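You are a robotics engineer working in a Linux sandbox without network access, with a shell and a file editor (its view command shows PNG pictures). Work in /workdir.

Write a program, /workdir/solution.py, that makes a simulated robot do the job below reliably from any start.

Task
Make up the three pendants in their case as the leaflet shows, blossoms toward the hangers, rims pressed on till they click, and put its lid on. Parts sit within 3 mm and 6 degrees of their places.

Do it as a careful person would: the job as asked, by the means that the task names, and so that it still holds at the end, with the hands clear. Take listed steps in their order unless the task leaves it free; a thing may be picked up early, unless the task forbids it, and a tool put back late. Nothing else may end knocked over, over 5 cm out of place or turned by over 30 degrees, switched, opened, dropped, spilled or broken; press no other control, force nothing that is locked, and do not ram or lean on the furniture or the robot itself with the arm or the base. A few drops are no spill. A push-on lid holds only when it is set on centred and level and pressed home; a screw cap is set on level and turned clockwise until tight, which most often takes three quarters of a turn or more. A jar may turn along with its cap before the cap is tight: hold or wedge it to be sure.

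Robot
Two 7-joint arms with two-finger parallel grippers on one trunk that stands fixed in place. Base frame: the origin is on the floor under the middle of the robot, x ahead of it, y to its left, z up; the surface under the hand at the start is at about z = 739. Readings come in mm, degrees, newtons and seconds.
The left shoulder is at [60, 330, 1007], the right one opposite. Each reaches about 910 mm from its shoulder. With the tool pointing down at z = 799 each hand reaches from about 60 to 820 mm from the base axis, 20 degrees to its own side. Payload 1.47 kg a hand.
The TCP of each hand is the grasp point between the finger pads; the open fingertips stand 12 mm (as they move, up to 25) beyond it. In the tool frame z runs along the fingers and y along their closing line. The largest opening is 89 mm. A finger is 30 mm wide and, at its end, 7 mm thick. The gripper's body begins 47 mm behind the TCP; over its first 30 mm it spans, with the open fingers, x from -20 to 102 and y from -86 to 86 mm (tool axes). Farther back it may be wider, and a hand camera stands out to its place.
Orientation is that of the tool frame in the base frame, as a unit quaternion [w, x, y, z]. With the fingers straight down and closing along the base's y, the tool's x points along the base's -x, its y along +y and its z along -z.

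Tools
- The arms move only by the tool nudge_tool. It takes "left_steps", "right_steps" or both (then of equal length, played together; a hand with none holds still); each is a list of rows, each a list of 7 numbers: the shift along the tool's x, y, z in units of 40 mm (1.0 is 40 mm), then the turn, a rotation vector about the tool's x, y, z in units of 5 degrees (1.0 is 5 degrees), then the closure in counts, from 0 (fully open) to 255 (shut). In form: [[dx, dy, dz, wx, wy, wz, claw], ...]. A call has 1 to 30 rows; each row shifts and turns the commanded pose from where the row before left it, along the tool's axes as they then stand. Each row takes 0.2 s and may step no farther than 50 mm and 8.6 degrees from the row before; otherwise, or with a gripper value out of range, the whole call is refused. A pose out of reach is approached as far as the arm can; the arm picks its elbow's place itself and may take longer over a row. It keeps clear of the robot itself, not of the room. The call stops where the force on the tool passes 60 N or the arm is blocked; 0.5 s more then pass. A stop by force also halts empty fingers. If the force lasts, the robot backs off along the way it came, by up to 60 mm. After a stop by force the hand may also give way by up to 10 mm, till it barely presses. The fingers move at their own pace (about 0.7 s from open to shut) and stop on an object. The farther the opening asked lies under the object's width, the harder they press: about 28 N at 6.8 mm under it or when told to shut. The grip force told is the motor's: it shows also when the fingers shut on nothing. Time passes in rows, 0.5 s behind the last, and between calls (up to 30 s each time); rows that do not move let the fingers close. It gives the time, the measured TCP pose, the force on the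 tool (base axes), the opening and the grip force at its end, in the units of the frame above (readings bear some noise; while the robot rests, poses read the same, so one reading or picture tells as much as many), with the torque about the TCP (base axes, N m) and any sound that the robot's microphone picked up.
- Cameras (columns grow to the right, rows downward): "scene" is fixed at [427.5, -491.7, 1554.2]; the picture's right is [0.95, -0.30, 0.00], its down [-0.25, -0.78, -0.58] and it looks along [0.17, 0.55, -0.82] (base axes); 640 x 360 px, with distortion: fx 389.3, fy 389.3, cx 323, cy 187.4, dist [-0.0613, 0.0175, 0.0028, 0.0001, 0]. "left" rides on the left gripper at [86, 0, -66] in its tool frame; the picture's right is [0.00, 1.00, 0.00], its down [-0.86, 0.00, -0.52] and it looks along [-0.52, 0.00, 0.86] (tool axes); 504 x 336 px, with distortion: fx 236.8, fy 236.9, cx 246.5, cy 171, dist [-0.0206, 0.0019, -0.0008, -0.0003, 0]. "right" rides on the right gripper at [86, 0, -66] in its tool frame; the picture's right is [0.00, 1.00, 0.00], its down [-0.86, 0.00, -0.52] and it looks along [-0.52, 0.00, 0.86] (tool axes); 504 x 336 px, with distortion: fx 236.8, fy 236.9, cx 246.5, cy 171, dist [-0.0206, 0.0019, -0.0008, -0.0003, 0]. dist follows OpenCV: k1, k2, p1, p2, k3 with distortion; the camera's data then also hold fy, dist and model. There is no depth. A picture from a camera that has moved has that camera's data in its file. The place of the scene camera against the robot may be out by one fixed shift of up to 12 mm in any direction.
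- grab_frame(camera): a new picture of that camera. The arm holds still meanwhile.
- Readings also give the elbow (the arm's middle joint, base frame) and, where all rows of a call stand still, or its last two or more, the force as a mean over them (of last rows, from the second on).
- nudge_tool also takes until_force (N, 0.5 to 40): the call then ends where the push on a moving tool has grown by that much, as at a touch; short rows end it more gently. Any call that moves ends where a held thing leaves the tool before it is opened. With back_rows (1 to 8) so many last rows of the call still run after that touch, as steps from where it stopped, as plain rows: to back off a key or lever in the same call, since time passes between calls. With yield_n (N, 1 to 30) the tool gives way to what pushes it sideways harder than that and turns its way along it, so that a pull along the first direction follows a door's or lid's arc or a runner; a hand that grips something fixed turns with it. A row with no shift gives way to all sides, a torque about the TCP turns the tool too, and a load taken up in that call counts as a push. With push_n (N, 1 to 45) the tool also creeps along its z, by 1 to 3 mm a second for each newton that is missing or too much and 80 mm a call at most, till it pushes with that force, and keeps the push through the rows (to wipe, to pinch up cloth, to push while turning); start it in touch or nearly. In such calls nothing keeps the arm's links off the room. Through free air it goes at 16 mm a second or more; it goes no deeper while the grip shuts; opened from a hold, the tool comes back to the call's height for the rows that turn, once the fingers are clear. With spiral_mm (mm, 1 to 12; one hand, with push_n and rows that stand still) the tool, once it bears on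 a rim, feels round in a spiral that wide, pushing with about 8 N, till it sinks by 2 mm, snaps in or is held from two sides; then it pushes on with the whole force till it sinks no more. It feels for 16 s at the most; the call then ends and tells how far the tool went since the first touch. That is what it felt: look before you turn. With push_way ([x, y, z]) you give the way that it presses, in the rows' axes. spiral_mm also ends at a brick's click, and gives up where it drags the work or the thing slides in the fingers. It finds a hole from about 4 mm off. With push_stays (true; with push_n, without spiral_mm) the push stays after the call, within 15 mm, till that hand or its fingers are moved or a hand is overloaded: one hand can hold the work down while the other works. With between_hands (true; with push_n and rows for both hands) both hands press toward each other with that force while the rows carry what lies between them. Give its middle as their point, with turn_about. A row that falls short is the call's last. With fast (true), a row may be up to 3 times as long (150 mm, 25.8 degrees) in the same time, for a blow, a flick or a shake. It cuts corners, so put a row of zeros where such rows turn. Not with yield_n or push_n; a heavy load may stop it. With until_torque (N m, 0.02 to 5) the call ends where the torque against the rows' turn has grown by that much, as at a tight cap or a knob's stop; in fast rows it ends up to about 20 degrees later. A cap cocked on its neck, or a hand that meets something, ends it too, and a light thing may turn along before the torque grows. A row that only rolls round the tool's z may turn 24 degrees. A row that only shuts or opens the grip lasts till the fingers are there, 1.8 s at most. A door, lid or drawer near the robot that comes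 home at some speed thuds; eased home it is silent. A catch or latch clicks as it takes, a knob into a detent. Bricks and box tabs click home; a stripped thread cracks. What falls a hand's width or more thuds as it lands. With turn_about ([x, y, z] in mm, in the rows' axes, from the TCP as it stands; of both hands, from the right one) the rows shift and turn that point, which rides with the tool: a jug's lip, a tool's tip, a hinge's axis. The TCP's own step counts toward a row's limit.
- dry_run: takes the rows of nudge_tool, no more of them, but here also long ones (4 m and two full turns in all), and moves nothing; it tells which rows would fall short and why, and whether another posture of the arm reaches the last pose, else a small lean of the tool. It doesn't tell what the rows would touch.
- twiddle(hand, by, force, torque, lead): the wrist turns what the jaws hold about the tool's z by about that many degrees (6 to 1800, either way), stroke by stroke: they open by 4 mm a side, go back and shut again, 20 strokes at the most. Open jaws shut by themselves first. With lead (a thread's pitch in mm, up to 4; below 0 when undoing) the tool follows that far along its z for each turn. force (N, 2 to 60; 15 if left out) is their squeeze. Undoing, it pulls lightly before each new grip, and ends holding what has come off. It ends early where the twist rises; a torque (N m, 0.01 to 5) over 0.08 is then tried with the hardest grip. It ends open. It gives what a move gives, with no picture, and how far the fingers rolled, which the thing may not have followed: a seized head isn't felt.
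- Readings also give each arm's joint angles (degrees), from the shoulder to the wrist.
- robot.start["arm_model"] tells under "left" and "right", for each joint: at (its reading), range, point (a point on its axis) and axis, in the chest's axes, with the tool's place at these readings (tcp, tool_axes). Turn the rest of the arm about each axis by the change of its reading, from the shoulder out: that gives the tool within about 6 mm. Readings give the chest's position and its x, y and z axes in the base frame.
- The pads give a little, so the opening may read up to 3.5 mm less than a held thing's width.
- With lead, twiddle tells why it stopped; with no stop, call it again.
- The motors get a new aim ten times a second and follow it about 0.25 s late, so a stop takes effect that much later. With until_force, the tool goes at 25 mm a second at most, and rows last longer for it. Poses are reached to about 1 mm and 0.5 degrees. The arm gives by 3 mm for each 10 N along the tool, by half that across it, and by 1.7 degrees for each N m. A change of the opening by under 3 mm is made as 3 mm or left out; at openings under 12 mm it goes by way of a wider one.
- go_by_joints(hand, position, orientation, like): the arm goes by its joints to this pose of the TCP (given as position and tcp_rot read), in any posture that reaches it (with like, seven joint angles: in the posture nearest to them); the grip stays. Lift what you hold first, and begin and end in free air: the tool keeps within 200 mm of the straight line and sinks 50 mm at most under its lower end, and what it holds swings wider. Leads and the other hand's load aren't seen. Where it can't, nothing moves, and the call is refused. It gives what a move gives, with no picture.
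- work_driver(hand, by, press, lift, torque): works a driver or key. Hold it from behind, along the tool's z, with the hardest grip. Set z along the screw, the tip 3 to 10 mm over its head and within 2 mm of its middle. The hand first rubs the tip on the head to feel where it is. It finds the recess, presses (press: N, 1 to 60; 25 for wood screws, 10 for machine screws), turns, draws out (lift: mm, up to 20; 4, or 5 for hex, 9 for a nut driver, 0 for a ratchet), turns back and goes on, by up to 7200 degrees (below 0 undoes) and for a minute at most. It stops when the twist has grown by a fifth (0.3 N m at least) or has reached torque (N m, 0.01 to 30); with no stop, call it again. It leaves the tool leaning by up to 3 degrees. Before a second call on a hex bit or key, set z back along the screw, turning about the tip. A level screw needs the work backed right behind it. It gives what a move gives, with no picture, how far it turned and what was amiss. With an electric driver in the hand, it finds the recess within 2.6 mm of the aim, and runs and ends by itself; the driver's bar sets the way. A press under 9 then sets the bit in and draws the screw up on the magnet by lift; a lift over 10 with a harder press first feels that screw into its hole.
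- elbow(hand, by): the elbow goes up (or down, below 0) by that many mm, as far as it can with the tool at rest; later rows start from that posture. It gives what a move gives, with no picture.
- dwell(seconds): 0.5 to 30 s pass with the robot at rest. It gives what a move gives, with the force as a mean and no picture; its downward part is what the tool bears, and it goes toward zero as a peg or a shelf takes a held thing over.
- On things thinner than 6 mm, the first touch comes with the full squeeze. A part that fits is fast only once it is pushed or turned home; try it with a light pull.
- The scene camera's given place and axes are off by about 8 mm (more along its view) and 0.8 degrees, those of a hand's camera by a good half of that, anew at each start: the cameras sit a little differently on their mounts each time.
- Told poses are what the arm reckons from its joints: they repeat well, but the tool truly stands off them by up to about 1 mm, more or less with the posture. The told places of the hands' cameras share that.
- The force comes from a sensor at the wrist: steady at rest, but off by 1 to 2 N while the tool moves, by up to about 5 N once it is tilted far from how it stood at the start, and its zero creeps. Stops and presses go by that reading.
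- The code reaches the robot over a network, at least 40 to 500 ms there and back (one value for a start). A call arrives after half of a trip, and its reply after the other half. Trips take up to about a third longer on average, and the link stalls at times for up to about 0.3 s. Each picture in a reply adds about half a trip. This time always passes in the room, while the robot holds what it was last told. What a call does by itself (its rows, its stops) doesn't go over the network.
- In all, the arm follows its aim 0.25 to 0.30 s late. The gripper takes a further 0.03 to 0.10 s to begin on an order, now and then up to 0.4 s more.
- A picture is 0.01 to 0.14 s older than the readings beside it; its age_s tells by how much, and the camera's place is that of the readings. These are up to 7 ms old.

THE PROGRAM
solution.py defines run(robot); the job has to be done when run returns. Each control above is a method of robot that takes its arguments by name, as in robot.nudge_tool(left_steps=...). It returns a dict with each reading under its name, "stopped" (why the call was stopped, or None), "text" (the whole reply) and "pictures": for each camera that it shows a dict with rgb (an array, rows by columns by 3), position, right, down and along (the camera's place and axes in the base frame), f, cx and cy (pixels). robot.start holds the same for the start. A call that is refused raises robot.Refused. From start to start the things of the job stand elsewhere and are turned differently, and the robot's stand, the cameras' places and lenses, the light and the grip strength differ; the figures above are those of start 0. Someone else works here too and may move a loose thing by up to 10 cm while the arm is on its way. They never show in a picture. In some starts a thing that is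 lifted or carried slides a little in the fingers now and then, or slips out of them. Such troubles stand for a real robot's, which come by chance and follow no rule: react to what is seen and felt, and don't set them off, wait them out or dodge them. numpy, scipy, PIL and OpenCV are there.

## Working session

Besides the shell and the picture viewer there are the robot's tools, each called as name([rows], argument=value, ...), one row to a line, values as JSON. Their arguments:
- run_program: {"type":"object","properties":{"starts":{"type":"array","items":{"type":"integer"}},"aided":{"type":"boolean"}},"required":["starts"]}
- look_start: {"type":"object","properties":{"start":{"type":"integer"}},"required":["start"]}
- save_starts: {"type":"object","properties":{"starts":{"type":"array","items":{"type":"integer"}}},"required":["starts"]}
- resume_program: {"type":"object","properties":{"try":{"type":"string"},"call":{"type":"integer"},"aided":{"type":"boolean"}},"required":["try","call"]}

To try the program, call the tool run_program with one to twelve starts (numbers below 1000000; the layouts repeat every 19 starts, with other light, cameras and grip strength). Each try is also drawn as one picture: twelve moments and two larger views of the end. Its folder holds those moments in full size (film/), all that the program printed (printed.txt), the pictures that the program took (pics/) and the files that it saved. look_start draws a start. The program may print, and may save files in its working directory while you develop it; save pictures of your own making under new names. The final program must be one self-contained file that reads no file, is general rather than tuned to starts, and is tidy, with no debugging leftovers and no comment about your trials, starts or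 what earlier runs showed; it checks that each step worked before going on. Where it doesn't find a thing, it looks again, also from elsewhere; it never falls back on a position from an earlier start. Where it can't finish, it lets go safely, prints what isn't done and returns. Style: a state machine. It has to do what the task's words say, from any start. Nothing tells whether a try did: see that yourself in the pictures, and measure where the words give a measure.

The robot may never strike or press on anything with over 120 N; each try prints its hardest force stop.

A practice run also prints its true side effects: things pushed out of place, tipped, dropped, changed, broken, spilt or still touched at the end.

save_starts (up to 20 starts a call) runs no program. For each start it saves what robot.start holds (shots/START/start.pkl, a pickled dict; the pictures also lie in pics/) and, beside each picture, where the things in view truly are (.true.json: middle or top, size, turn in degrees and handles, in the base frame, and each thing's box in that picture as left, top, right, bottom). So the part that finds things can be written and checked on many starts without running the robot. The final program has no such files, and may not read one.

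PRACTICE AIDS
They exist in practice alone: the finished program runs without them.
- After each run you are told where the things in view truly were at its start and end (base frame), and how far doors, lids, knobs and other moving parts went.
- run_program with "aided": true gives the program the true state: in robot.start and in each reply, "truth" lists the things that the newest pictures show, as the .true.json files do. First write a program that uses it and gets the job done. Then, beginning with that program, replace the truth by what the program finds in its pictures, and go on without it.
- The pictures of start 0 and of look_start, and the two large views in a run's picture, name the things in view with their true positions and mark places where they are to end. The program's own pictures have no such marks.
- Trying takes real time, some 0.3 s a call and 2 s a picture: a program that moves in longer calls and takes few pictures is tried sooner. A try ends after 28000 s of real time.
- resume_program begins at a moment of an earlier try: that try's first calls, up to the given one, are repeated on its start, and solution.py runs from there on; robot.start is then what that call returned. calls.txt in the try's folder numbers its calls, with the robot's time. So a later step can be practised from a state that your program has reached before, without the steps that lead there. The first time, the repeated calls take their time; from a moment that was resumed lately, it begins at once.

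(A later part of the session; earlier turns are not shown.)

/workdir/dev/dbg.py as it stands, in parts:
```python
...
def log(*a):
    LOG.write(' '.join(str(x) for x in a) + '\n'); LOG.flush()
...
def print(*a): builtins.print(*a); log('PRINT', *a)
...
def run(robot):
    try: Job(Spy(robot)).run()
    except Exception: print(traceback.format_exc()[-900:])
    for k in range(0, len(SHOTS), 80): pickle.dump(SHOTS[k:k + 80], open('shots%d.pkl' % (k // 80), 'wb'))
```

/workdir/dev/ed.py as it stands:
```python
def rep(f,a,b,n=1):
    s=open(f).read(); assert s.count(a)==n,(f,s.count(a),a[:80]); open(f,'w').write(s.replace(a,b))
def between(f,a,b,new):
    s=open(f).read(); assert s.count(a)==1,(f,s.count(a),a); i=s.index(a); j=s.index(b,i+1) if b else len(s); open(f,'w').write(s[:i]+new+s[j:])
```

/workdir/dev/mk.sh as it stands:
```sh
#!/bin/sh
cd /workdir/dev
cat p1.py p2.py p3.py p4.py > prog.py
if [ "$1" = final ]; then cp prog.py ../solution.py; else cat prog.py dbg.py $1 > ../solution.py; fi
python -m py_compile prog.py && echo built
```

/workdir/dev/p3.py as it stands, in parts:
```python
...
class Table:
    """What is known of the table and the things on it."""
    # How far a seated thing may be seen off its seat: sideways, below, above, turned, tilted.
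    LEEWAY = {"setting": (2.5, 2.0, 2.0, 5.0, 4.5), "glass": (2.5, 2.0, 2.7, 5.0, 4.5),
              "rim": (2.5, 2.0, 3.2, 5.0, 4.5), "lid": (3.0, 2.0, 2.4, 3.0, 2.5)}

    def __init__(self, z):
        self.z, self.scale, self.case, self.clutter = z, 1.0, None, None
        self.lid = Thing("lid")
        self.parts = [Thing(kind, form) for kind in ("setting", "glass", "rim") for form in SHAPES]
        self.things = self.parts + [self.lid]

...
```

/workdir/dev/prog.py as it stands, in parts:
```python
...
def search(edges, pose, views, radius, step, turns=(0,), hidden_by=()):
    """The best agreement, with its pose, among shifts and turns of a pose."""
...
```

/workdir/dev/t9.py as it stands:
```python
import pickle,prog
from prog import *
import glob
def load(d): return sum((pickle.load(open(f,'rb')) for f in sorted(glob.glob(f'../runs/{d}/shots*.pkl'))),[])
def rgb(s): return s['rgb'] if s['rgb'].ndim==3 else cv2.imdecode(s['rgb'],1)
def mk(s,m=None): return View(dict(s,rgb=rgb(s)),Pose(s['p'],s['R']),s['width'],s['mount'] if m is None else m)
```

```bash
cd /workdir/dev; sed -n 520,616p ../runs/030_start210/log.txt | grep -v "fit refind_held\|ident" | cut -c1-220
```

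```text
    fit refind_case 0.69 [604.0, -9.22, 747.79] yaw -88.9 tilt 0.0 moved [0.23, 0.2, 0.04] -0.1
    SCORE hunt 0.59  ([0.6, -2.4], 2.6, -0.8, 'tilt', 1.3, 0)
    HUNT square glass h 27.8 in case [68.0, -4.7, 27.8] from last 1.1 done False
== choose square glass
    plan square glass right roll -24 grip -90 tilt 0 h 5.2 cost 5.7 turn 0.0 spot [505.0, -150.0, 748.0] 
== look square glass
    213 473.9 nu r 22  [567.8, -78.1, 833.0] F [0.4, -0.2, -0.7]  w 66.1 q [25, 26, 2, 105, -1, 47, 26]  
    shot 67
    fit look 0.62 [600.95, -78.38, 775.59] yaw -89.2 tilt 1.3 moved [0.26, 0.29, -0.0] -0.4
    ERR look square glass ([0.8, -3.5], 2.6, -1.2, 'tilt', 1.3, 0)
== pick square glass
    215 476.3 nu r 5  [600.8, -79.0, 815.0] F [0.4, -0.1, -0.5]  w 42.0 q [25, 33, -1, 98, 1, 48, 24]  
    216 479.3 nu r 10 {'until_force': 4.0} [600.5, -78.4, 804.8] F [0.6, 0.0, -0.3] ('T', [0.02, 0.08, -0.01]) w 42.0 q [25, 34, 0, 98, 1, 47, 23]  
    217 480.8 nu r 3  [600.6, -78.5, 805.1] F [0.6, -0.1, -0.4]  w 42.0 q [25, 34, 0, 98, 1, 47, 23]  
    218 482.5 nu r 2  [601.1, -78.4, 806.9] F [0.7, -0.1, 2.2]  w 0.0 q [25, 34, 0, 98, 1, 47, 23]  
    219 484.2 nu r 2  [600.1, -78.8, 805.5] F [0.3, 0.9, 1.8]  w 42.0 q [25, 34, 0, 97, 1, 48, 24]  
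    220 485.6 nu r 3  [600.8, -78.7, 805.3] F [-1.0, -0.3, 3.8]  w 42.3 q [25, 34, 0, 98, 1, 47, 23]  
    221 487.4 nu r 2  [602.2, -78.9, 807.0] F [0.8, -0.4, 5.8]  w 0.0 q [25, 34, 0, 98, 1, 47, 23]  
    222 489.4 nu r 2  [602.5, -78.6, 807.0] F [0.6, -0.1, -0.2]  w 41.3 q [25, 34, 0, 97, 1, 47, 23]  
    223 490.9 nu r 3  [599.0, -78.9, 799.6] F [0.7, -0.3, 0.5]  w 41.6 q [25, 34, 0, 98, 1, 46, 23]  
    224 492.4 nu r 2  [599.2, -79.1, 800.7] F [0.7, -0.5, 1.8]  w 32.9 q [25, 34, 0, 98, 1, 46, 24]  
    225 494.3 nu r 5  [598.9, -78.9, 819.1] F [0.5, 0.0, -0.7]  w 32.9 q [25, 32, 0, 98, 1, 49, 24]  
    ERR held square glass excess 0.0 ([-1.4, -2.5], 2.0, -0.2, 'tilt', 1.3, 0) [1.31, 0.0, 25.15]
== set_down square glass
    226 497.0 nu r 9  [503.7, -150.5, 793.1] F [0.5, 0.1, -0.6]  w 32.9 q [19, 18, 3, 126, -1, 37, 1]  
    227 498.5 nu r 3  [503.5, -150.8, 785.0] F [0.5, 0.0, -0.6]  w 32.9 q [19, 18, 3, 127, -1, 35, 1]  
    228 502.2 nu r 17 {'until_force': 4.0} [504.1, -150.4, 776.1] F [0.6, -0.4, 0.0] ('T', [0.08, 0.05, -0.01]) w 32.9 q [19, 20, 3, 127, -2, 34, 1] stopped in row 14 (right hand): the force on the tool changed by as muc
    229 503.8 nu r 2  [504.0, -150.5, 776.1] F [0.5, -0.3, -0.4]  w 40.9 q [19, 20, 3, 127, -2, 33, 1]  
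    230 505.4 nu r 4  [503.8, -150.3, 800.5] F [0.5, -0.1, -0.3]  w 40.9 q [19, 16, 3, 126, -1, 37, 1]  
== choose square glass
== hunt square glass
    231 510.4 nu r 18  [499.9, -132.0, 839.2] F [0.5, -0.2, -0.4]  w 66.1 q [39, 14, -11, 122, -12, 48, 110]  
    shot 68
    233 514.2 nu r 12  [488.5, -143.3, 839.6] F [0.3, 0.0, -0.7]  w 66.1 q [33, 6, -7, 135, -16, 32, 60]  
    shot 69
    235 518.9 nu r 16  [496.6, -165.7, 839.9] F [0.4, -0.3, -0.5]  w 66.1 q [18, 6, 0, 136, 16, 30, -55]  
    shot 70
    237 523.1 nu r 14  [516.5, -164.6, 839.7] F [0.4, -0.3, -0.4]  w 66.1 q [10, 16, 6, 119, 13, 50, -120]  
    shot 71
    SCORE hunt 0.79  ([-0.7, -1.8], 1.6, -0.7, 'tilt', 0.0, 0)
    HUNT square glass h 0.0 in case [138.6, -100.5, -0.0] from last 0.9 done False
== choose square glass
    plan square glass right roll -1 grip -90 tilt 0 h 3.2 cost 0.0 turn 0 spot None 
== look square glass
    239 530.7 nu r 20  [474.4, -162.9, 822.3] F [0.4, 0.1, -0.3]  w 66.1 q [26, 9, -4, 133, 1, 38, 0]  
    shot 72
    fit look 0.73 [506.06, -150.09, 748.44] yaw -68.8 tilt 0.0 moved [0.07, 0.03, 0.34] -0.1
    ERR look square glass ([-0.9, -2.1], 0.4, -0.8, 'tilt', 0.0, 0)
== pick square glass
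    241 533.3 nu r 5  [506.0, -150.2, 788.2] F [0.3, -0.1, -0.3]  w 42.0 q [29, 19, -7, 126, 4, 36, -2]  
    242 538.3 nu r 20 {'until_force': 4.0} [506.2, -149.9, 770.2] F [0.5, -0.2, 0.1] ('T', [0.05, 0.05, -0.01]) w 42.0 q [29, 21, -7, 126, 4, 33, -3] stopped in row 20 (right hand): the force on the tool changed by as mu
    243 539.8 nu r 3  [506.1, -150.2, 773.9] F [0.5, 0.0, -0.2]  w 42.0 q [29, 20, -7, 126, 4, 34, -2]  
    244 541.3 nu r 2  [506.2, -150.1, 774.0] F [0.3, 0.0, -0.2]  w 32.9 q [29, 20, -7, 126, 4, 34, -2]  
    245 543.2 nu r 5  [506.0, -150.1, 793.6] F [0.4, -0.3, -0.8]  w 32.9 q [29, 18, -7, 126, 4, 36, -2]  
    shot 73
    ERR held square glass excess 0.0 ([-0.9, -3.0], -1.5, -1.0, 'tilt', 0.1, 0) [-1.13, 0.43, 27.06]
== aim square glass
    247 546.3 nu r 8  [553.2, -78.3, 827.8] F [0.2, -0.3, -0.6]  w 32.9 q [35, 26, -8, 107, 5, 48, 22]  
    shot 74
    fit refind_case 0.45 [604.52, -12.1, 748.02] yaw -89.4 tilt 0.0 moved [0.52, -2.88, 0.27] -0.6
    fit refind_case 0.62 [606.03, -11.98, 748.05] yaw -88.0 tilt 0.0 moved [0.03, 0.24, 0.29] -0.1
    fit refind_case 0.62 [606.03, -11.98, 748.05] yaw -88.0 tilt 0.0 moved [0.42, 0.44, 0.29] 0.9
    fit aim 0.57 [602.26, -79.82, 769.52] yaw -89.3 tilt 0.0 moved [-0.34, 0.39, 0.03] -1.3
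    ERR held square glass excess 0.0 ([-1.0, -2.3], -1.2, -1.0, 'tilt', 0.1, 0) [-1.23, -0.1, 27.04]
    goal [602.26, -79.82, 773.04] tool [603.48, -79.9, 800.09]
== insert square glass
    249 549.8 nu r 9  [603.9, -80.1, 808.2] F [0.3, 0.0, -0.5]  w 32.9 q [31, 35, -8, 95, 6, 50, 20]  
    250 552.6 nu r 12 {'until_force': 4.0} [604.2, -79.9, 803.2] F [0.4, 0.0, 0.1] ('T', [0.01, 0.04, 0.0]) w 32.9 q [31, 36, -8, 95, 6, 49, 20] stopped in row 10 (right hand): the force on the tool changed by as much as
    251 554.5 nu r 9 {'until_force': 8} [604.2, -79.9, 803.1] F [0.3, 0.0, 0.4] ('T', [-0.01, 0.05, -0.01]) w 32.9 q [31, 36, -8, 96, 6, 49, 20] stopped in row 5 (right hand): the force on the tool changed by as much as 
    252 556.1 nu r 2  [603.6, -80.3, 803.1] F [0.4, 0.0, -0.2]  w 40.9 q [31, 36, -8, 95, 6, 50, 20]  
    253 557.8 nu r 4  [603.4, -80.3, 827.1] F [0.4, -0.2, -0.5]  w 40.9 q [31, 34, -8, 94, 6, 52, 20]  
== check square glass
    254 559.5 nu r 4  [568.2, -48.7, 829.6] F [0.5, -0.1, -0.3]  w 66.1 q [35, 30, -7, 100, 5, 51, 25]  
    shot 75
    256 561.8 nu r 4  [569.3, -112.9, 828.9] F [0.5, 0.1, -0.4]  w 66.1 q [31, 26, -8, 107, 5, 48, 19]  
    shot 76
    fit refind_case 0.59 [605.98, -11.74, 747.8] yaw -88.1 tilt 0.0 moved [-0.05, 0.24, 0.05] -0.1
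    fit refind_case 0.62 [602.5, -11.83, 747.8] yaw -88.1 tilt 0.0 moved [-0.53, 0.15, 0.05] -0.1
    fit refind_case 0.62 [602.5, -11.83, 747.8] yaw -88.1 tilt 0.0 moved [-0.33, 0.15, 0.05] -0.1
    fit check 0.72 [601.55, -79.61, 773.85] yaw -88.5 tilt 2.2 moved [0.47, 0.36, 1.06] -0.5
    ERR check square glass ([-0.2, -2.7], 0.9, -0.5, 'tilt', 2.2, 0)
    REL [-0.4, -0.9, 1.1] -0.5 tilt 2.2
    TRUE seat-minus-thing square glass ([0.8, -0.3], -0.0, 1.0, 'tilt', 0.0, 0) [773.0, 785.0] case [605.0, -9.0, 761.0] -87.0
== choose square glass
```

```bash
cd /workdir/dev; python3 - <<'E'
import glob,re,numpy as np
o=[]
for f in sorted(glob.glob('../runs/0[23]*_start*/log.txt')):
    if int(f.split('/')[2][:3])<24: continue
    L=open(f).read().split('\n'); cur=''
    for i,l in enumerate(L):
        if l.startswith('=='): cur=l
        if 'fit check' in l and 'glass' in cur:
            m=re.search(r'fit check (\S+) \[(.*?)\] yaw \S+ tilt (\S+) moved \[(.*?)\]',l)
            o.append((float(m[4].split(',')[2]),float(m[3]),float(m[1]),f.split('/')[2],cur[9:], 'PRINT' in L[i+1]))
z=np.array([x[0] for x in o]); print(len(z),np.percentile(z,[0,2,10,50,90,98,100]))
for x in sorted(o)[-14:]+[x for x in o if x[5]]: print(x)
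E
```

```text
73 [0.12   0.1244 0.3    0.68   1.32   1.7344 2.83  ]
(1.08, 1.0, 0.63, '027_start75', 'square glass', False)
(1.09, 1.8, 0.58, '027_start81', 'round glass', False)
(1.23, 1.0, 0.62, '030_start210', 'oval glass', False)
(1.28, 1.3, 0.65, '029_start204', 'square glass', False)
(1.32, 0.7, 0.67, '027_start81', 'oval glass', False)
(1.32, 1.3, 0.66, '030_start209', 'oval glass', False)
(1.32, 6.5, 0.53, '027_start75', 'oval glass', True)
(1.45, 1.2, 0.42, '024_start72', 'round glass', False)
(1.53, 0.4, 0.75, '030_start212', 'square glass', False)
(1.53, 1.7, 0.7, '027_start84', 'oval glass', False)
(1.6, 0.2, 0.6, '024_start73', 'square glass', False)
(1.6, 1.3, 0.6, '027_start77', 'square glass', False)
(1.84, 10.3, 0.61, '029_start203', 'square glass', True)
(2.83, 1.9, 0.59, '030_start210', 'square glass', True)
(1.32, 6.5, 0.53, '027_start75', 'oval glass', True)
(1.84, 10.3, 0.61, '029_start203', 'square glass', True)
(2.83, 1.9, 0.59, '030_start210', 'square glass', True)
```

```bash
cd /workdir/dev; python3 - <<'E'
from ed import *
rep('p3.py','"glass": (2.5, 2.0, 2.7, 5.0, 4.5)','"glass": (2.5, 2.0, 3.6, 5.0, 4.5)')
rep('dbg.py',"    for k in range(0, len(SHOTS), 80)","    import resource; log('RSS', resource.getrusage(resource.RUSAGE_SELF).ru_maxrss // 1024, 'cpu', time.process_time())\n    for k in range(0, len(SHOTS), 80)")
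E
./mk.sh; df -h /workdir | tail -1
```

```text
built
/dev/vda        252G  6.3G   75G   8% /
```

run_program(starts=[203,204,206,208,212,215], aided=true)

```text
start 203: the program ran to its end; ended at 485 s after 287 calls; force stops 0; side effects: none; picture: runs/031_start203/film.png
truly, at the start (base frame, mm): pendant case middle [613.0, 33.0, 746.0], turned -87.0 degrees; oval brass setting middle [742.0, 311.0, 737.0], turned -67.0 degrees; oval picture glass middle [617.0, -136.0, 739.0], turned -60.0 degrees; round brass setting middle [488.0, -48.0, 737.0], turned -101.0 degrees; round picture glass middle [445.0, 284.0, 739.0], turned 61.0 degrees; square brass setting middle [644.0, 266.0, 737.0], turned 74.0 degrees; square picture glass middle [532.0, 252.0, 739.0], turned 8.0 degrees; glazed case lid middle [753.0, -35.0, 757.0], turned 106.0 degrees; oval bronze rim middle [755.0, -219.0, 738.0], turned 98.0 degrees; round bronze rim middle [502.0, -192.0, 738.0], turned -92.0 degrees; square bronze rim middle [518.0, 124.0, 738.0], turned -159.0 degrees; purple painted pane middle [582.0, -386.0, 784.0], turned -90.0 degrees; blue painted pane middle [623.0, -386.0, 784.0], turned -90.0 degrees; red painted pane middle [665.0, -386.0, 784.0], turned -90.0 degrees; pane rack middle [644.0, -386.0, 746.0], turned -90.0 degrees; yellow painted pane middle [707.0, -387.0, 784.0], turned -90.0 degrees
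truly, at the end (base frame, mm): pendant case middle [612.0, 33.0, 746.0], turned -87.0 degrees; oval brass setting middle [610.0, 100.0, 758.0], turned -87.0 degrees; oval picture glass middle [603.0, 99.0, 764.0], turned -87.0 degrees; round brass setting middle [613.0, 32.0, 758.0], turned -87.0 degrees; round picture glass middle [607.0, 32.0, 764.0], turned -87.0 degrees; square brass setting middle [616.0, -34.0, 758.0], turned -85.0 degrees; square picture glass middle [610.0, -35.0, 764.0], turned -85.0 degrees; glazed case lid middle [612.0, 32.0, 772.0], turned 93.0 degrees; oval bronze rim middle [604.0, 100.0, 764.0], turned 93.0 degrees; round bronze rim middle [607.0, 32.0, 764.0], turned -88.0 degrees; square bronze rim middle [610.0, -35.0, 764.0], turned -175.0 degrees; purple painted pane middle [582.0, -386.0, 784.0], turned -90.0 degrees; blue painted pane middle [623.0, -386.0, 784.0], turned -90.0 degrees; red painted pane middle [665.0, -386.0, 784.0], turned -90.0 degrees; pane rack middle [644.0, -386.0, 746.0], turned -90.0 degrees; lantern base middle [649.0, -551.0, 795.0], turned -90.0 degrees
truly, parts that move: brown carton right bottom flap turns from 90 (shut) to 0 (open) degrees: -0 at the start, -0 to -0 on the way, -0 at the end
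The pendants are made up and the lid is on.

start 204: the program ran to its end; ended at 556 s after 330 calls; force stops 0; side effects: none; picture: runs/031_start204/film.png
truly, at the start (base frame, mm): pendant case middle [592.0, -27.0, 751.0], turned -94.0 degrees; oval brass setting middle [467.0, -7.0, 742.0], turned 132.0 degrees; oval picture glass middle [420.0, -178.0, 744.0], turned 70.0 degrees; round brass setting middle [468.0, -88.0, 742.0], turned -107.0 degrees; round picture glass middle [849.0, 178.0, 744.0], turned -5.0 degrees; square brass setting middle [690.0, 227.0, 742.0], turned 132.0 degrees; square picture glass middle [494.0, 71.0, 744.0], turned 164.0 degrees; glazed case lid middle [753.0, -18.0, 763.0], turned -76.0 degrees; oval bronze rim middle [705.0, -188.0, 743.0], turned -134.0 degrees; round bronze rim middle [628.0, -322.0, 743.0], turned 109.0 degrees; square bronze rim middle [422.0, 180.0, 743.0], turned 176.0 degrees; purple painted pane middle [543.0, -455.0, 788.0], turned -96.0 degrees; blue painted pane middle [583.0, -459.0, 788.0], turned -96.0 degrees; red painted pane middle [624.0, -464.0, 788.0], turned -96.0 degrees; yellow painted pane middle [664.0, -468.0, 788.0], turned -96.0 degrees; pane rack middle [604.0, -462.0, 751.0], turned -96.0 degrees
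truly, at the end (base frame, mm): pendant case middle [592.0, -27.0, 751.0], turned -94.0 degrees; oval brass setting middle [597.0, 43.0, 764.0], turned -94.0 degrees; oval picture glass middle [591.0, 44.0, 770.0], turned -93.0 degrees; round brass setting middle [592.0, -27.0, 764.0], turned -94.0 degrees; round picture glass middle [586.0, -26.0, 770.0], turned -93.0 degrees; square brass setting middle [588.0, -96.0, 764.0], turned -93.0 degrees; square picture glass middle [581.0, -96.0, 770.0], turned -93.0 degrees; glazed case lid middle [593.0, -27.0, 778.0], turned -94.0 degrees; oval bronze rim middle [591.0, 43.0, 770.0], turned -94.0 degrees; round bronze rim middle [586.0, -27.0, 770.0], turned 135.0 degrees; square bronze rim middle [581.0, -96.0, 770.0], turned 178.0 degrees; purple painted pane middle [543.0, -455.0, 788.0], turned -96.0 degrees; blue painted pane middle [583.0, -459.0, 788.0], turned -96.0 degrees; red painted pane middle [624.0, -464.0, 788.0], turned -96.0 degrees; pane rack middle [604.0, -462.0, 751.0], turned -96.0 degrees; lantern base middle [590.0, -626.0, 800.0], turned -96.0 degrees
truly, parts that move: brown carton right bottom flap turns from 90 (shut) to 0 (open) degrees: -0 at the start, -0 to -0 on the way, -0 at the end; brown carton right wall turns from 90 (shut) to 0 (open) degrees: 2 at the start, 2 to 2 on the way, 2 at the end; brown carton right top flap turns from 90 (shut) to 0 (open) degrees: -0 at the start, -0 to -0 on the way, -0 at the end
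look: the oval glass is not where it was
The pendants are made up and the lid is on.

start 206: the program ran to its end; ended at 640 s after 331 calls; force stops 0; side effects: none; picture: runs/031_start206/film.png
truly, at the start (base frame, mm): pendant case middle [480.0, -144.0, 755.0], turned -130.0 degrees; oval brass setting middle [613.0, 101.0, 746.0], turned -143.0 degrees; oval picture glass middle [582.0, -353.0, 748.0], turned -62.0 degrees; round brass setting middle [316.0, -206.0, 746.0], turned 61.0 degrees; round picture glass middle [713.0, -210.0, 748.0], turned -106.0 degrees; square brass setting middle [521.0, 149.0, 746.0], turned 150.0 degrees; square picture glass middle [458.0, 69.0, 748.0], turned 62.0 degrees; glazed case lid middle [733.0, -28.0, 766.0], turned 88.0 degrees; oval bronze rim middle [641.0, -256.0, 747.0], turned -86.0 degrees; round bronze rim middle [488.0, -379.0, 747.0], turned 20.0 degrees; square bronze rim middle [699.0, 175.0, 747.0], turned -167.0 degrees; purple painted pane middle [525.0, -562.0, 790.0], turned -91.0 degrees; blue painted pane middle [565.0, -563.0, 790.0], turned -91.0 degrees; red painted pane middle [605.0, -563.0, 790.0], turned -91.0 degrees; pane rack middle [585.0, -563.0, 754.0], turned -91.0 degrees; yellow painted pane middle [645.0, -564.0, 790.0], turned -91.0 degrees
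truly, at the end (base frame, mm): pendant case middle [480.0, -144.0, 755.0], turned -130.0 degrees; oval brass setting middle [525.0, -91.0, 768.0], turned -130.0 degrees; round brass setting middle [481.0, -145.0, 768.0], turned -130.0 degrees; round picture glass middle [476.0, -141.0, 774.0], turned -130.0 degrees; square brass setting middle [436.0, -197.0, 768.0], turned -130.0 degrees; square picture glass middle [431.0, -193.0, 774.0], turned -130.0 degrees; glazed case lid middle [480.0, -144.0, 782.0], turned 50.0 degrees; oval bronze rim middle [520.0, -87.0, 774.0], turned -130.0 degrees; round bronze rim middle [476.0, -141.0, 774.0], turned 41.0 degrees; square bronze rim middle [431.0, -193.0, 774.0], turned -130.0 degrees; red tape gun middle [600.0, 354.0, 771.0], turned 4.0 degrees
truly, parts that move: brown carton right bottom flap turns from 90 (shut) to 0 (open) degrees: -0 at the start, -0 to -0 on the way, -0 at the end; brown carton back bottom flap turns from 90 (shut) to 0 (open) degrees: 0 at the start, 0 to 0 on the way, 0 at the end; brown carton right wall turns from 90 (shut) to 0 (open) degrees: 2 at the start, 2 to 2 on the way, 2 at the end; brown carton back wall turns from 90 (shut) to 0 (open) degrees: 178 at the start, 178 to 178 on the way, 178 at the end; brown carton right top flap turns from 90 (shut) to 0 (open) degrees: -0 at the start, -0 to -0 on the way, -0 at the end; brown carton back top flap turns from 90 (shut) to 0 (open) degrees: 0 at the start, 0 to 0 on the way, 0 at the end
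pick: the fingers did not close on the square setting
The pendants are made up and the lid is on.

start 208: the program ran to its end; ended at 569 s after 306 calls; force stops 0; side effects: none; picture: runs/031_start208/film.png
truly, at the start (base frame, mm): pendant case middle [644.0, 131.0, 757.0], turned -87.0 degrees; oval brass setting middle [548.0, 358.0, 748.0], turned -56.0 degrees; oval picture glass middle [676.0, -53.0, 750.0], turned 157.0 degrees; round brass setting middle [402.0, -25.0, 748.0], turned 141.0 degrees; round picture glass middle [533.0, 107.0, 750.0], turned 123.0 degrees; square brass setting middle [819.0, 308.0, 748.0], turned 41.0 degrees; square picture glass middle [500.0, 211.0, 750.0], turned 163.0 degrees; glazed case lid middle [787.0, 130.0, 767.0], turned -94.0 degrees; oval bronze rim middle [522.0, -199.0, 749.0], turned 101.0 degrees; round bronze rim middle [531.0, 7.0, 749.0], turned 85.0 degrees; square bronze rim middle [728.0, 289.0, 749.0], turned -34.0 degrees; purple painted pane middle [602.0, -303.0, 792.0], turned -92.0 degrees; blue painted pane middle [641.0, -305.0, 792.0], turned -92.0 degrees; red painted pane middle [680.0, -306.0, 792.0], turned -92.0 degrees; pane rack middle [661.0, -305.0, 756.0], turned -92.0 degrees; yellow painted pane middle [719.0, -307.0, 792.0], turned -92.0 degrees
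truly, at the end (base frame, mm): pendant case middle [644.0, 131.0, 757.0], turned -88.0 degrees; oval brass setting middle [642.0, 197.0, 769.0], turned -88.0 degrees; oval picture glass middle [636.0, 197.0, 774.0], turned -85.0 degrees; round brass setting middle [645.0, 131.0, 769.0], turned -87.0 degrees; round picture glass middle [638.0, 131.0, 774.0], turned -87.0 degrees; square brass setting middle [647.0, 65.0, 769.0], turned -88.0 degrees; square picture glass middle [641.0, 65.0, 774.0], turned -88.0 degrees; glazed case lid middle [644.0, 132.0, 782.0], turned -88.0 degrees; oval bronze rim middle [636.0, 197.0, 774.0], turned 92.0 degrees; round bronze rim middle [639.0, 131.0, 774.0], turned 86.0 degrees; square bronze rim middle [641.0, 65.0, 774.0], turned 3.0 degrees; purple painted pane middle [602.0, -303.0, 792.0], turned -92.0 degrees; lantern base middle [660.0, -470.0, 806.0], turned -92.0 degrees; blue painted pane middle [641.0, -305.0, 792.0], turned -92.0 degrees; red painted pane middle [680.0, -306.0, 792.0], turned -92.0 degrees; pane rack middle [661.0, -305.0, 756.0], turned -92.0 degrees
The pendants are made up and the lid is on.

start 212: the program ran to its end; ended at 836 s after 485 calls; force stops 0; side effects: none; picture: runs/031_start212/film.png
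truly, at the start (base frame, mm): pendant case middle [569.0, -35.0, 759.0], turned -87.0 degrees; oval brass setting middle [426.0, -101.0, 751.0], turned -54.0 degrees; oval picture glass middle [453.0, 14.0, 753.0], turned 25.0 degrees; round brass setting middle [311.0, -235.0, 751.0], turned 172.0 degrees; round picture glass middle [604.0, 199.0, 753.0], turned 55.0 degrees; square brass setting middle [424.0, 96.0, 751.0], turned -26.0 degrees; square picture glass middle [694.0, 160.0, 753.0], turned -120.0 degrees; glazed case lid middle [692.0, -13.0, 770.0], turned -85.0 degrees; oval bronze rim middle [704.0, -319.0, 752.0], turned 90.0 degrees; round bronze rim middle [643.0, -253.0, 752.0], turned 39.0 degrees; square bronze rim middle [674.0, 243.0, 752.0], turned -130.0 degrees; red tape gun middle [594.0, 424.0, 776.0], turned 6.0 degrees; purple painted pane middle [551.0, -494.0, 797.0], turned -89.0 degrees; blue painted pane middle [592.0, -493.0, 797.0], turned -89.0 degrees; red painted pane middle [634.0, -492.0, 797.0], turned -89.0 degrees; pane rack middle [613.0, -493.0, 760.0], turned -89.0 degrees
truly, at the end (base frame, mm): pendant case middle [555.0, -121.0, 759.0], turned -87.0 degrees; oval picture glass middle [546.0, -56.0, 777.0], turned -88.0 degrees; round picture glass middle [549.0, -122.0, 777.0], turned -87.0 degrees; square picture glass middle [553.0, -186.0, 777.0], turned -87.0 degrees; glazed case lid middle [556.0, -121.0, 785.0], turned -87.0 degrees; oval bronze rim middle [547.0, -56.0, 777.0], turned 93.0 degrees; round bronze rim middle [549.0, -122.0, 777.0], turned 65.0 degrees; square bronze rim middle [553.0, -187.0, 777.0], turned 93.0 degrees; purple painted pane middle [551.0, -494.0, 797.0], turned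 -89.0 degrees; brown carton back bottom flap middle [467.0, 634.0, 758.0], turned to 0.0 degrees (shut 90.0, open 0.0); blue painted pane middle [592.0, -493.0, 797.0], turned -89.0 degrees; red painted pane middle [634.0, -492.0, 797.0], turned -89.0 degrees; red tape gun middle [594.0, 424.0, 776.0], turned 6.0 degrees; brown carton back wall middle [555.0, 636.0, 758.0], turned to 178.0 degrees (shut 90.0, open 0.0); pane rack middle [613.0, -493.0, 760.0], turned -89.0 degrees; yellow painted pane middle [675.0, -491.0, 797.0], turned -89.0 degrees
truly, parts that move: brown carton right bottom flap turns from 90 (shut) to 0 (open) degrees: -0 at the start, -0 to -0 on the way, -0 at the end; brown carton back bottom flap turns from 90 (shut) to 0 (open) degrees: 0 at the start, 0 to 0 on the way, 0 at the end; brown carton right wall turns from 90 (shut) to 0 (open) degrees: 2 at the start, 2 to 2 on the way, 2 at the end; brown carton right top flap turns from 90 (shut) to 0 (open) degrees: -0 at the start, -0 to -0 on the way, -0 at the end; brown carton back top flap turns from 90 (shut) to 0 (open) degrees: 0 at the start, 0 to 0 on the way, 0 at the end; brown carton back wall turns from 90 (shut) to 0 (open) degrees: 178 at the start, 178 to 178 on the way, 178 at the end
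calibrate: the case is not where it was
aim: something slipped out of the left hand
aim: something slipped out of the right hand
aim: something slipped out of the right hand
pick: something slipped out of the right hand
pick: something slipped out of the left hand
set_down: something slipped out of the left hand
aim: something slipped out of the right hand
The pendants are made up and the lid is on.

start 215: the program ran to its end; ended at 838 s after 369 calls; force stops 0; side effects: none; picture: runs/031_start215/film.png
truly, at the start (base frame, mm): pendant case middle [568.0, 23.0, 746.0], turned -89.0 degrees; oval brass setting middle [467.0, 265.0, 738.0], turned 180.0 degrees; oval picture glass middle [557.0, -140.0, 740.0], turned -11.0 degrees; round brass setting middle [473.0, -178.0, 738.0], turned 111.0 degrees; round picture glass middle [549.0, 273.0, 740.0], turned 133.0 degrees; square brass setting middle [748.0, 198.0, 738.0], turned -145.0 degrees; square picture glass middle [669.0, 171.0, 740.0], turned 177.0 degrees; glazed case lid middle [696.0, -14.0, 757.0], turned -86.0 degrees; oval bronze rim middle [688.0, -189.0, 739.0], turned -92.0 degrees; round bronze rim middle [574.0, -232.0, 739.0], turned -148.0 degrees; square bronze rim middle [572.0, 190.0, 739.0], turned -1.0 degrees; purple painted pane middle [558.0, -389.0, 783.0], turned -87.0 degrees; red tape gun middle [579.0, 530.0, 763.0], turned 8.0 degrees; blue painted pane middle [598.0, -387.0, 783.0], turned -87.0 degrees; red painted pane middle [639.0, -385.0, 783.0], turned -87.0 degrees; pane rack middle [619.0, -386.0, 747.0], turned -87.0 degrees
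truly, at the end (base frame, mm): pendant case middle [568.0, 23.0, 746.0], turned -89.0 degrees; oval brass setting middle [568.0, 87.0, 759.0], turned -89.0 degrees; oval picture glass middle [563.0, 87.0, 764.0], turned -90.0 degrees; round brass setting middle [569.0, 23.0, 759.0], turned -89.0 degrees; round picture glass middle [562.0, 24.0, 764.0], turned -91.0 degrees; square brass setting middle [570.0, -43.0, 759.0], turned -88.0 degrees; square picture glass middle [564.0, -43.0, 764.0], turned -88.0 degrees; glazed case lid middle [568.0, 22.0, 772.0], turned -89.0 degrees; oval bronze rim middle [562.0, 87.0, 764.0], turned -89.0 degrees; round bronze rim middle [562.0, 23.0, 764.0], turned -117.0 degrees; square bronze rim middle [564.0, -43.0, 764.0], turned 2.0 degrees; purple painted pane middle [558.0, -389.0, 783.0], turned -87.0 degrees; blue painted pane middle [598.0, -387.0, 783.0], turned -87.0 degrees; red tape gun middle [579.0, 530.0, 763.0], turned 8.0 degrees; brown carton right bottom flap middle [452.0, 707.0, 738.0], turned to -0.0 degrees (shut 90.0, open 0.0); brown carton back bottom flap middle [446.0, 737.0, 745.0], turned to 0.0 degrees (shut 90.0, open 0.0)
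truly, parts that move: brown carton right bottom flap turns from 90 (shut) to 0 (open) degrees: -0 at the start, -0 to -0 on the way, -0 at the end; brown carton back bottom flap turns from 90 (shut) to 0 (open) degrees: 0 at the start, 0 to 0 on the way, 0 at the end
aim: something slipped out of the left hand
look: the round glass is not where it was
The pendants are made up and the lid is on.
```

```bash
cd /workdir/dev; grep -H "RSS" ../runs/031_*/log.txt; grep -n "plan \|PRINT\|HUNT\|SCORE\|ERR held\|HEARD\|left the tool" ../runs/031_start212/log.txt | cut -c1-190 | head -110
```

```text
../runs/031_start203/log.txt:RSS 415 cpu 33.624375932
../runs/031_start204/log.txt:RSS 413 cpu 40.516574456
../runs/031_start206/log.txt:RSS 405 cpu 36.432957522
../runs/031_start208/log.txt:RSS 370 cpu 34.996519273
../runs/031_start212/log.txt:RSS 410 cpu 67.768408144
../runs/031_start215/log.txt:RSS 412 cpu 56.91844336
61:PRINT calibrate: the case is not where it was
220:    plan oval setting right roll 3 grip -90 tilt 0 h 3.2 cost 0.0 turn 0 spot None 
242:    ERR held oval setting excess -0.1 ([-0.7, -0.6], -0.6, 0.0, 'tilt', 0.3, 0) [-1.22, 0.19, 28.14]
255:    ERR held oval setting excess -0.1 ([-0.6, -0.0], -0.2, -0.9, 'tilt', 0.2, 0) [-1.16, -0.24, 27.97]
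276:    plan round setting left roll -33 grip -90 tilt 0 h 3.2 cost 8.3 turn 0 spot None 
298:    ERR held round setting excess -0.3 ([0.0, -0.9], 0.7, 0.6, 'tilt', 0.6, 0) [0.26, -0.01, 26.3]
300:    136 212.7 nu l 19  [360.8, -202.6, 802.2] F [0.1, 0.4, 0.4]  w 12.3 q [36, 42, 31, 91, -25, 54, 3] stopped in row 5 (left hand): the held thing left the tool; the commanded pose is n
301:PRINT aim: something slipped out of the left hand
317:    SCORE hunt 0.57  ([0.6, -0.2], 0.7, -1.0, 'tilt', 0.0, 0)
318:    HUNT round setting h 0.0 in case [92.0, -239.4, -0.0] from last 45.1 done False
321:    plan round setting left roll -29 grip -90 tilt 0 h 3.2 cost 1.5 turn 0 spot None 
343:    ERR held round setting excess -0.3 ([0.0, -0.9], 1.5, 0.3, 'tilt', 0.9, 0) [0.32, -0.07, 27.14]
356:    ERR held round setting excess -0.3 ([1.5, -0.2], 0.7, -0.1, 'tilt', 0.3, 0) [0.44, 0.16, 27.07]
377:    plan square setting right roll 15 grip -90 tilt 0 h 3.2 cost 0.2 turn 0 spot None 
399:    ERR held square setting excess 0.3 ([-1.0, -0.3], -0.6, -0.5, 'tilt', 0.3, 0) [-0.32, -0.17, 27.07]
412:    ERR held square setting excess 0.3 ([-0.1, 0.6], -0.3, -0.4, 'tilt', 0.2, 0) [-0.29, -0.19, 26.95]
433:    plan oval glass right roll 74 grip -90 tilt 0 h 3.2 cost 0.7 turn 0 spot None 
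453:    ERR held oval glass excess -0.2 ([-0.1, -0.2], 0.2, 1.2, 'tilt', 0.1, 0) [-0.06, 0.01, 27.47]
455:    199 326.4 nu r 21  [467.3, -5.7, 804.0] F [0.0, 0.7, 0.0]  w 0.0 q [13, 25, 27, 116, -16, 43, -32] stopped in row 7 (right hand): the held thing left the tool; the commanded pose is 
456:PRINT aim: something slipped out of the right hand
470:    SCORE hunt 0.77  ([-0.1, 0.5], 0.2, -0.3, 'tilt', 0.0, 0)
471:    HUNT oval glass h 0.0 in case [-126.3, -87.7, 0.1] from last 8.9 done False
473:    plan round glass left roll 38 grip 150 tilt 0 h 3.2 cost 0.4 turn 0 spot None 
495:    ERR held round glass excess 0.2 ([0.3, 0.1], 0.0, -0.7, 'tilt', 0.2, 0) [0.66, -0.01, 26.98]
509:    ERR held round glass excess 0.2 ([-0.0, -0.3], 0.9, 0.1, 'tilt', 0.3, 0) [0.34, -0.1, 27.15]
530:    plan square glass left roll -14 grip -90 tilt 0 h 0.8 cost 0.1 turn 0.0 spot [580.0, 125.0, 747.0] 
543:    ERR held square glass excess 0.0 ([0.4, -0.4], 0.3, 0.3, 'tilt', 0.0, 0) [0.01, 0.0, 24.74]
551:    plan square glass right roll -63 grip -90 tilt 0 h 3.2 cost 2.1 turn 0 spot None 
573:    ERR held square glass excess 0.0 ([-0.0, 0.4], -0.7, 0.1, 'tilt', 0.1, 0) [0.54, -0.3, 26.89]
587:    ERR held square glass excess 0.0 ([-0.8, 0.8], 0.1, -0.1, 'tilt', 0.2, 0) [0.54, -0.92, 26.91]
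608:    plan oval glass right roll 51 grip -90 tilt 0 h 3.2 cost 0.5 turn 0 spot None 
628:    ERR held oval glass excess -0.2 ([-0.6, 0.0], -0.3, -1.0, 'tilt', 0.3, 0) [-0.71, -0.24, 27.83]
630:    272 460.6 nu r 17  [501.2, -58.0, 827.4] F [-0.2, 0.6, 0.2]  w 0.0 q [-3, 24, 37, 116, -20, 46, 42] stopped in row 17 (right hand): the held thing left the tool; the commanded pose i
631:PRINT aim: something slipped out of the right hand
648:    SCORE hunt 0.79  ([0.6, 0.5], 0.3, -0.0, 'tilt', 0.0, 0)
649:    HUNT oval glass h 0.0 in case [-63.2, -67.8, -0.3] from last 16.3 done False
651:    plan oval glass left roll 34 grip -90 tilt 0 h 3.2 cost 4.5 turn 0 spot None 
673:    ERR held oval glass excess -0.2 ([0.3, 0.5], 0.3, -0.3, 'tilt', 0.1, 0) [1.06, -0.08, 27.8]
687:    ERR held oval glass excess -0.2 ([-1.1, 0.2], -0.9, -0.9, 'tilt', 0.1, 0) [0.11, -0.09, 29.29]
722:    plan round rim right roll 7 grip -165 tilt 0 h 3.2 cost 0.1 turn 90 spot None 
734:    317 534.7 nu r 5  [643.2, -252.5, 793.2] F [-0.2, 0.6, 0.0]  w 8.1 q [-6, 36, 16, 98, -13, 47, 1] stopped in row 5 (right hand): the held thing left the tool; the commanded pose is n
735:PRINT pick: something slipped out of the right hand
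749:    SCORE hunt 0.79  ([0.5, 0.1], 0.9, -0.0, 'tilt', 0.0, 0)
750:    HUNT round rim h 0.0 in case [139.4, 80.1, 0.2] from last 3.2 done False
764:    plan round rim right roll -3 grip 150 tilt 0 h 3.2 cost 0.0 turn 150 spot None 
784:    ERR held round rim excess 0.8 ([0.2, 0.6], 0.9, -0.0, 'tilt', 0.0, 0) [-0.48, -0.31, 25.44]
798:    ERR held round rim excess 0.8 ([-0.3, 0.5], -0.8, -0.0, 'tilt', 0.5, 0) [-0.36, -0.19, 26.46]
805:      HEARD snap
821:    plan square rim left roll 67 grip 180 tilt 25 h 0.8 cost 2.2 turn 0.0 spot [580.0, 125.0, 747.0] 
835:    361 612.2 nu l 5  [674.9, 242.9, 795.4] F [0.1, -0.1, -0.4]  w 13.3 q [-4, 38, 21, 99, -53, 45, 100] stopped in row 5 (left hand): the held thing left the tool; the commanded pose is
836:PRINT pick: something slipped out of the left hand
850:    SCORE hunt 0.5 over ([0.1, -0.2], 0.1, 0.1, 'tilt', 0.0, 0)
851:    HUNT square rim h 0.0 in case [-357.3, 136.1, 0.1] from last 0.5 done False
854:    plan oval rim right roll -2 grip 90 tilt 0 h 3.2 cost 10.7 turn 180 spot None 
876:    ERR held oval rim excess -0.4 ([0.1, 0.4], 0.1, -0.6, 'tilt', 0.4, 0) [-0.27, 0.17, 26.52]
890:    ERR held oval rim excess -0.4 ([0.3, -0.3], 0.3, 0.5, 'tilt', 0.5, 0) [-0.41, 0.28, 26.44]
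897:      HEARD snap
913:    plan square rim left roll 66 grip 180 tilt 25 h 0.8 cost 2.5 turn 0.0 spot [555.0, 175.0, 747.0] 
927:    ERR held square rim excess -0.1 ([0.5, 0.3], -0.2, -0.5, 'tilt', 0.1, 0) [-13.07, 0.0, 25.98]
929:    403 690.8 nu l 14  [556.0, 174.8, 795.4] F [-0.4, 0.3, -0.6]  w 0.0 q [-22, 23, 32, 132, -68, 8, 54] stopped in row 14 (left hand): the held thing left the tool; the commanded pose i
930:PRINT set_down: something slipped out of the left hand
944:    SCORE hunt 0.7  ([0.1, 0.3], 0.3, 0.5, 'tilt', 0.0, 0)
945:    HUNT square rim h 0.0 in case [-295.5, 12.9, 0.1] from last 1.3 done False
947:    plan square rim right roll 28 grip -90 tilt 0 h 3.2 cost 3.3 turn 0 spot None 
969:    ERR held square rim excess -0.1 ([-0.8, 0.8], -0.1, -0.1, 'tilt', 0.1, 0) [0.48, -0.2, 23.58]
983:    ERR held square rim excess -0.1 ([0.0, -0.1], -0.2, 0.4, 'tilt', 0.2, 0) [0.79, -0.37, 23.75]
989:      HEARD snap
1017:    plan lid right roll -7 grip 105 tilt 10 h 30.0 cost 0.6 turn 180 spot None 
1036:    ERR held lid excess 0.3 ([-0.2, 0.5], 0.1, 0.2, 'tilt', 0.2, 0) [-11.08, -0.29, 55.21]
1038:    448 768.9 nu r 13  [637.0, -46.6, 849.8] F [0.2, 0.8, 0.5]  w 0.0 q [13, 34, 16, 93, -14, 44, 16] stopped in row 4 (right hand): the held thing left the tool; the commanded pose is 
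1039:PRINT aim: something slipped out of the right hand
1053:    SCORE hunt 0.76  ([0.4, -0.2], 0.4, 0.0, 'tilt', 0.0, 0)
1054:    HUNT lid h 0.0 in case [-98.9, 141.7, 0.2] from last 64.9 done False
1068:    plan lid right roll -5 grip 105 tilt 10 h 30.0 cost 0.5 turn 180 spot None 
1087:    ERR held lid excess 0.3 ([-0.5, 0.4], -0.4, 0.2, 'tilt', 0.2, 0) [-10.74, -0.27, 56.1]
1100:    ERR held lid excess 0.3 ([-0.3, 0.5], 0.4, -0.5, 'tilt', 0.3, 0) [-10.78, -0.15, 55.96]
1126:PRINT The pendants are made up and the lid is on.
```

```bash
cd /workdir/dev; grep -n "plan \|PRINT\|HUNT\|SCORE\|cpu\|fit look" ../runs/031_start215/log.txt | cut -c1-170 | head -70
```

```text
54:    cpu 3.0
122:    cpu 12.6
153:    cpu 7.4
155:    plan oval setting left roll -82 grip -90 tilt 0 h 3.2 cost 0.8 turn 0 spot None 
160:    fit look 0.47 [467.73, 271.98, 732.66] yaw -180.0 tilt 0.0 moved [0.19, 0.12, -0.2] -0.7
209:    plan round setting left roll -106 grip -90 tilt 0 h 3.2 cost 1.1 turn 0 spot None 
214:    fit look 0.45 [478.52, -176.54, 734.11] yaw 110.9 tilt 0.0 moved [-0.08, -0.03, 0.23] -0.1
232:PRINT aim: something slipped out of the left hand
249:    SCORE hunt 0.49  ([1.0, -0.6], 0.3, 0.2, 'tilt', 26.1, 28)
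250:    HUNT round setting h 10.2 in case [28.0, -57.0, 9.9] from last 10.8 done False
251:    cpu 6.2
253:    plan round setting left roll 39 grip -90 tilt 18 h 1.5 cost 0.8 turn 0.0 spot [455.0, 0.0, 734.0] 
257:    fit look 0.44 [512.22, -6.28, 744.03] yaw -92.0 tilt 26.1 moved [-0.0, 0.11, -0.0] -0.2
282:    SCORE hunt 0.56  ([-0.2, -0.8], -0.6, 1.4, 'tilt', 0.0, 0)
283:    HUNT round setting h 0.0 in case [20.7, -114.1, -0.3] from last 0.5 done False
284:    cpu 8.2
286:    plan round setting left roll 1 grip -90 tilt 0 h 3.2 cost 0.0 turn 0 spot None 
291:    fit look 0.51 [454.4, 0.28, 733.54] yaw -129.2 tilt 0.0 moved [-0.18, 0.13, -0.27] -0.2
340:    plan square setting left roll -45 grip -90 tilt 0 h 3.2 cost 13.7 turn 0 spot None 
345:    fit look 0.53 [743.9, 202.81, 732.68] yaw -144.4 tilt 0.0 moved [-0.43, 0.11, -0.21] 0.4
394:    plan oval glass right roll 58 grip -90 tilt 0 h 3.2 cost 0.6 turn 0 spot None 
401:    fit look 0.7 [557.19, -140.89, 734.46] yaw -11.2 tilt 0.0 moved [0.01, 0.05, 0.13] -0.0
451:    plan round glass left roll -86 grip -45 tilt 0 h 3.2 cost 0.9 turn 0 spot None 
458:    fit look 0.02 [554.79, 267.45, 733.69] yaw 7.0 tilt 0.0 moved [0.16, -0.07, 0.0] 1.0
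459:PRINT look: the round glass is not where it was
523:    cpu 6.8
525:    plan round glass left roll -87 grip -45 tilt 0 h 3.2 cost 0.9 turn 0 spot None 
532:    fit look 0.55 [629.17, 267.88, 734.09] yaw 133.0 tilt 0.0 moved [0.06, 0.13, 0.24] 0.0
582:    plan square glass left roll -78 grip -90 tilt 0 h 3.2 cost 0.8 turn 0 spot None 
587:    fit look 0.69 [669.0, 170.94, 733.96] yaw 176.9 tilt 0.0 moved [-0.0, -0.04, 0.11] 0.0
637:    plan oval rim right roll -16 grip 90 tilt 0 h 3.2 cost 0.2 turn 180 spot None 
644:    fit look 0.46 [687.5, -189.84, 734.25] yaw 87.7 tilt 0.0 moved [-0.01, 0.01, -0.05] -0.0
714:    plan round rim right roll 4 grip -165 tilt 0 h 3.2 cost 0.0 turn 120 spot None 
719:    fit look 0.5 [574.02, -232.97, 734.8] yaw -0.0 tilt 0.0 moved [0.01, -0.0, 0.06] 0.0
777:    plan square rim left roll 14 grip 90 tilt 0 h 3.2 cost 0.1 turn 180 spot None 
784:    fit look 0.51 [572.67, 190.05, 734.37] yaw 88.7 tilt 0.0 moved [0.03, 0.01, 0.14] 0.1
848:    plan lid right roll 8 grip 120 tilt 10 h 30.0 cost 0.6 turn 180 spot None 
854:    fit look 0.58 [695.71, -15.11, 733.94] yaw 93.8 tilt 0.0 moved [0.24, -0.17, 0.14] -0.1
908:PRINT The pendants are made up and the lid is on.
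909:RSS 412 cpu 56.91844336
```

```bash
cd /workdir/dev; sed -n 838,851p ../runs/031_start212/log.txt | cut -c1-150; cat rp.py | head -40; cat m6.py | head -60
```

```text
    362 613.4 nu l 2  [674.9, 242.8, 795.4] F [0.2, 0.0, -0.7]  w 21.6 q [-4, 38, 21, 99, -53, 45, 100]  
    363 614.8 nu l 4  [674.6, 242.8, 819.3] F [-0.4, -0.1, -0.2]  w 21.6 q [-5, 35, 22, 100, -50, 47, 98]  
== choose square rim
== hunt square rim
    364 618.0 nu l 11  [675.1, 224.0, 879.1] F [-0.2, 0.1, -0.3]  w 66.0 q [-1, 39, 22, 78, -26, 71, 118]  
    shot 110
    366 621.6 nu l 15  [657.4, 237.4, 879.2] F [0.3, 0.2, -0.3]  w 66.0 q [-23, 29, 38, 102, -33, 47, 50]  
    shot 111
    368 624.7 nu l 12  [660.0, 254.2, 878.8] F [-0.1, 0.0, -0.7]  w 66.0 q [-40, 36, 54, 102, -31, 48, -12]  
    shot 112
    370 628.3 nu l 15  [681.8, 260.2, 878.8] F [-0.2, 0.0, -0.4]  w 66.0 q [-35, 57, 63, 75, -37, 76, -89]  
    shot 113
    SCORE hunt 0.5 over ([0.1, -0.2], 0.1, 0.1, 'tilt', 0.0, 0)
    HUNT square rim h 0.0 in case [-357.3, 136.1, 0.1] from last 0.5 done False
"""Views from the pics of an unaided run"""
from t9 import *
import json
from PIL import Image
def picview(run,name,ref,opening):
    j=json.load(open(f'../runs/{run}/pics/{name}.json'))
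    j['rgb']=np.array(Image.open(f'../runs/{run}/pics/{name}.png').convert('RGB'))
    T=Pose(ref['p'],ref['R']).inverse@View.told_pose(ref)
    return View(j,View.told_pose(j)@T.inverse,opening,ref['mount'])
def draw(v,edges,pose,k=2,col=(0,255,255),im=None):
    if im is None: im=cv2.resize(v.rgb[...,::-1].astype(np.uint8),None,fx=k,fy=k,interpolation=cv2.INTER_CUBIC)
    for u in v.visible(edges,pose,v.free())[2]: cv2.circle(im,tuple(np.round((u+.5)*k-.5).astype(int)),1,col,-1)
    return im
import sys,importlib,pickle,collections,numpy as np,cv2,glob,os
M=importlib.import_module(sys.argv[1]); Pose,View,Table,Job,length=M.Pose,M.View,M.Table,M.Job,M.length
def mk(s): return View(dict(s,rgb=cv2.imdecode(s['rgb'],1) if s['rgb'].ndim<3 else s['rgb']),Pose(s['p'],s['R']),s['width'],s['mount'])
def tname(t): return 'glazed case lid' if t.kind == 'lid' else f"{t.form} " + dict(setting='brass setting', glass='picture glass', rim='bronze rim')[t.kind]
def terr(t,pose,truth):
    q=[x for x in truth if x['name']==tname(t)]
    if not q or pose is None: return 999,0,0
    q=q[0]; d=pose([0,6.2*(t.kind=='setting'),q['size'][2]/2])-q['centre']
    return round(float(length(d[:2])),1),round(float(d[2]),1),q['tilt']
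for d in sorted(glob.glob('../runs/*_start*')):
    n=os.path.basename(d)
    if int(n[:3])<14 or not glob.glob(d+'/shots*.pkl'): continue
    S=sum((pickle.load(open(f,'rb')) for f in sorted(glob.glob(d+'/shots*.pkl'))),[])
    if sys.argv[2]=='survey':
        if int(n[:3])<18: continue
        i=next((i for i,s in enumerate(S) if s['tag']=='look'),None)
        if i is None or not S[i]['truth']: continue
        V=[mk(s) for s in S[:i] if s['tag']=='survey'][-12:]; s=S[i]
        T=Table(s['z']); T.scale=s['scale']; T.case=Pose(*s['case']); T.find_things(V)
        print(n,[terr(t,t.pose,s['truth'])[0] for t in T.things],flush=True)
    else:
        H=[i for i,s in enumerate(S) if s['tag']=='hunt']; c=0
        for k in range(0,len(H)-3,4):
            s=S[H[k+3]]
            if H[k+3]-H[k]!=3 or 'setting' in s['thing'] or not s['truth'] or 'poses' not in s: continue
            c+=1
            if c>4: break
            T=Table(s['z']); T.scale=s['scale']; T.case=Pose(*s['case'])
            for t,p,dn in zip(T.things,s['poses'],s['done']): t.pose=p and Pose(*p); t.done=dn
            t=[t for t in T.things if str(t)==s['thing']][0]
            sc,p,ov=T.hunt(t,Pose(*s['last']),[mk(S[i]) for i in H[k:k+4]],np.random.default_rng(0))
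            print(n,H[k],t,'%.2f'%sc,'over'*ov,terr(t,p,s['truth']),round(p.tilt),flush=True)
```

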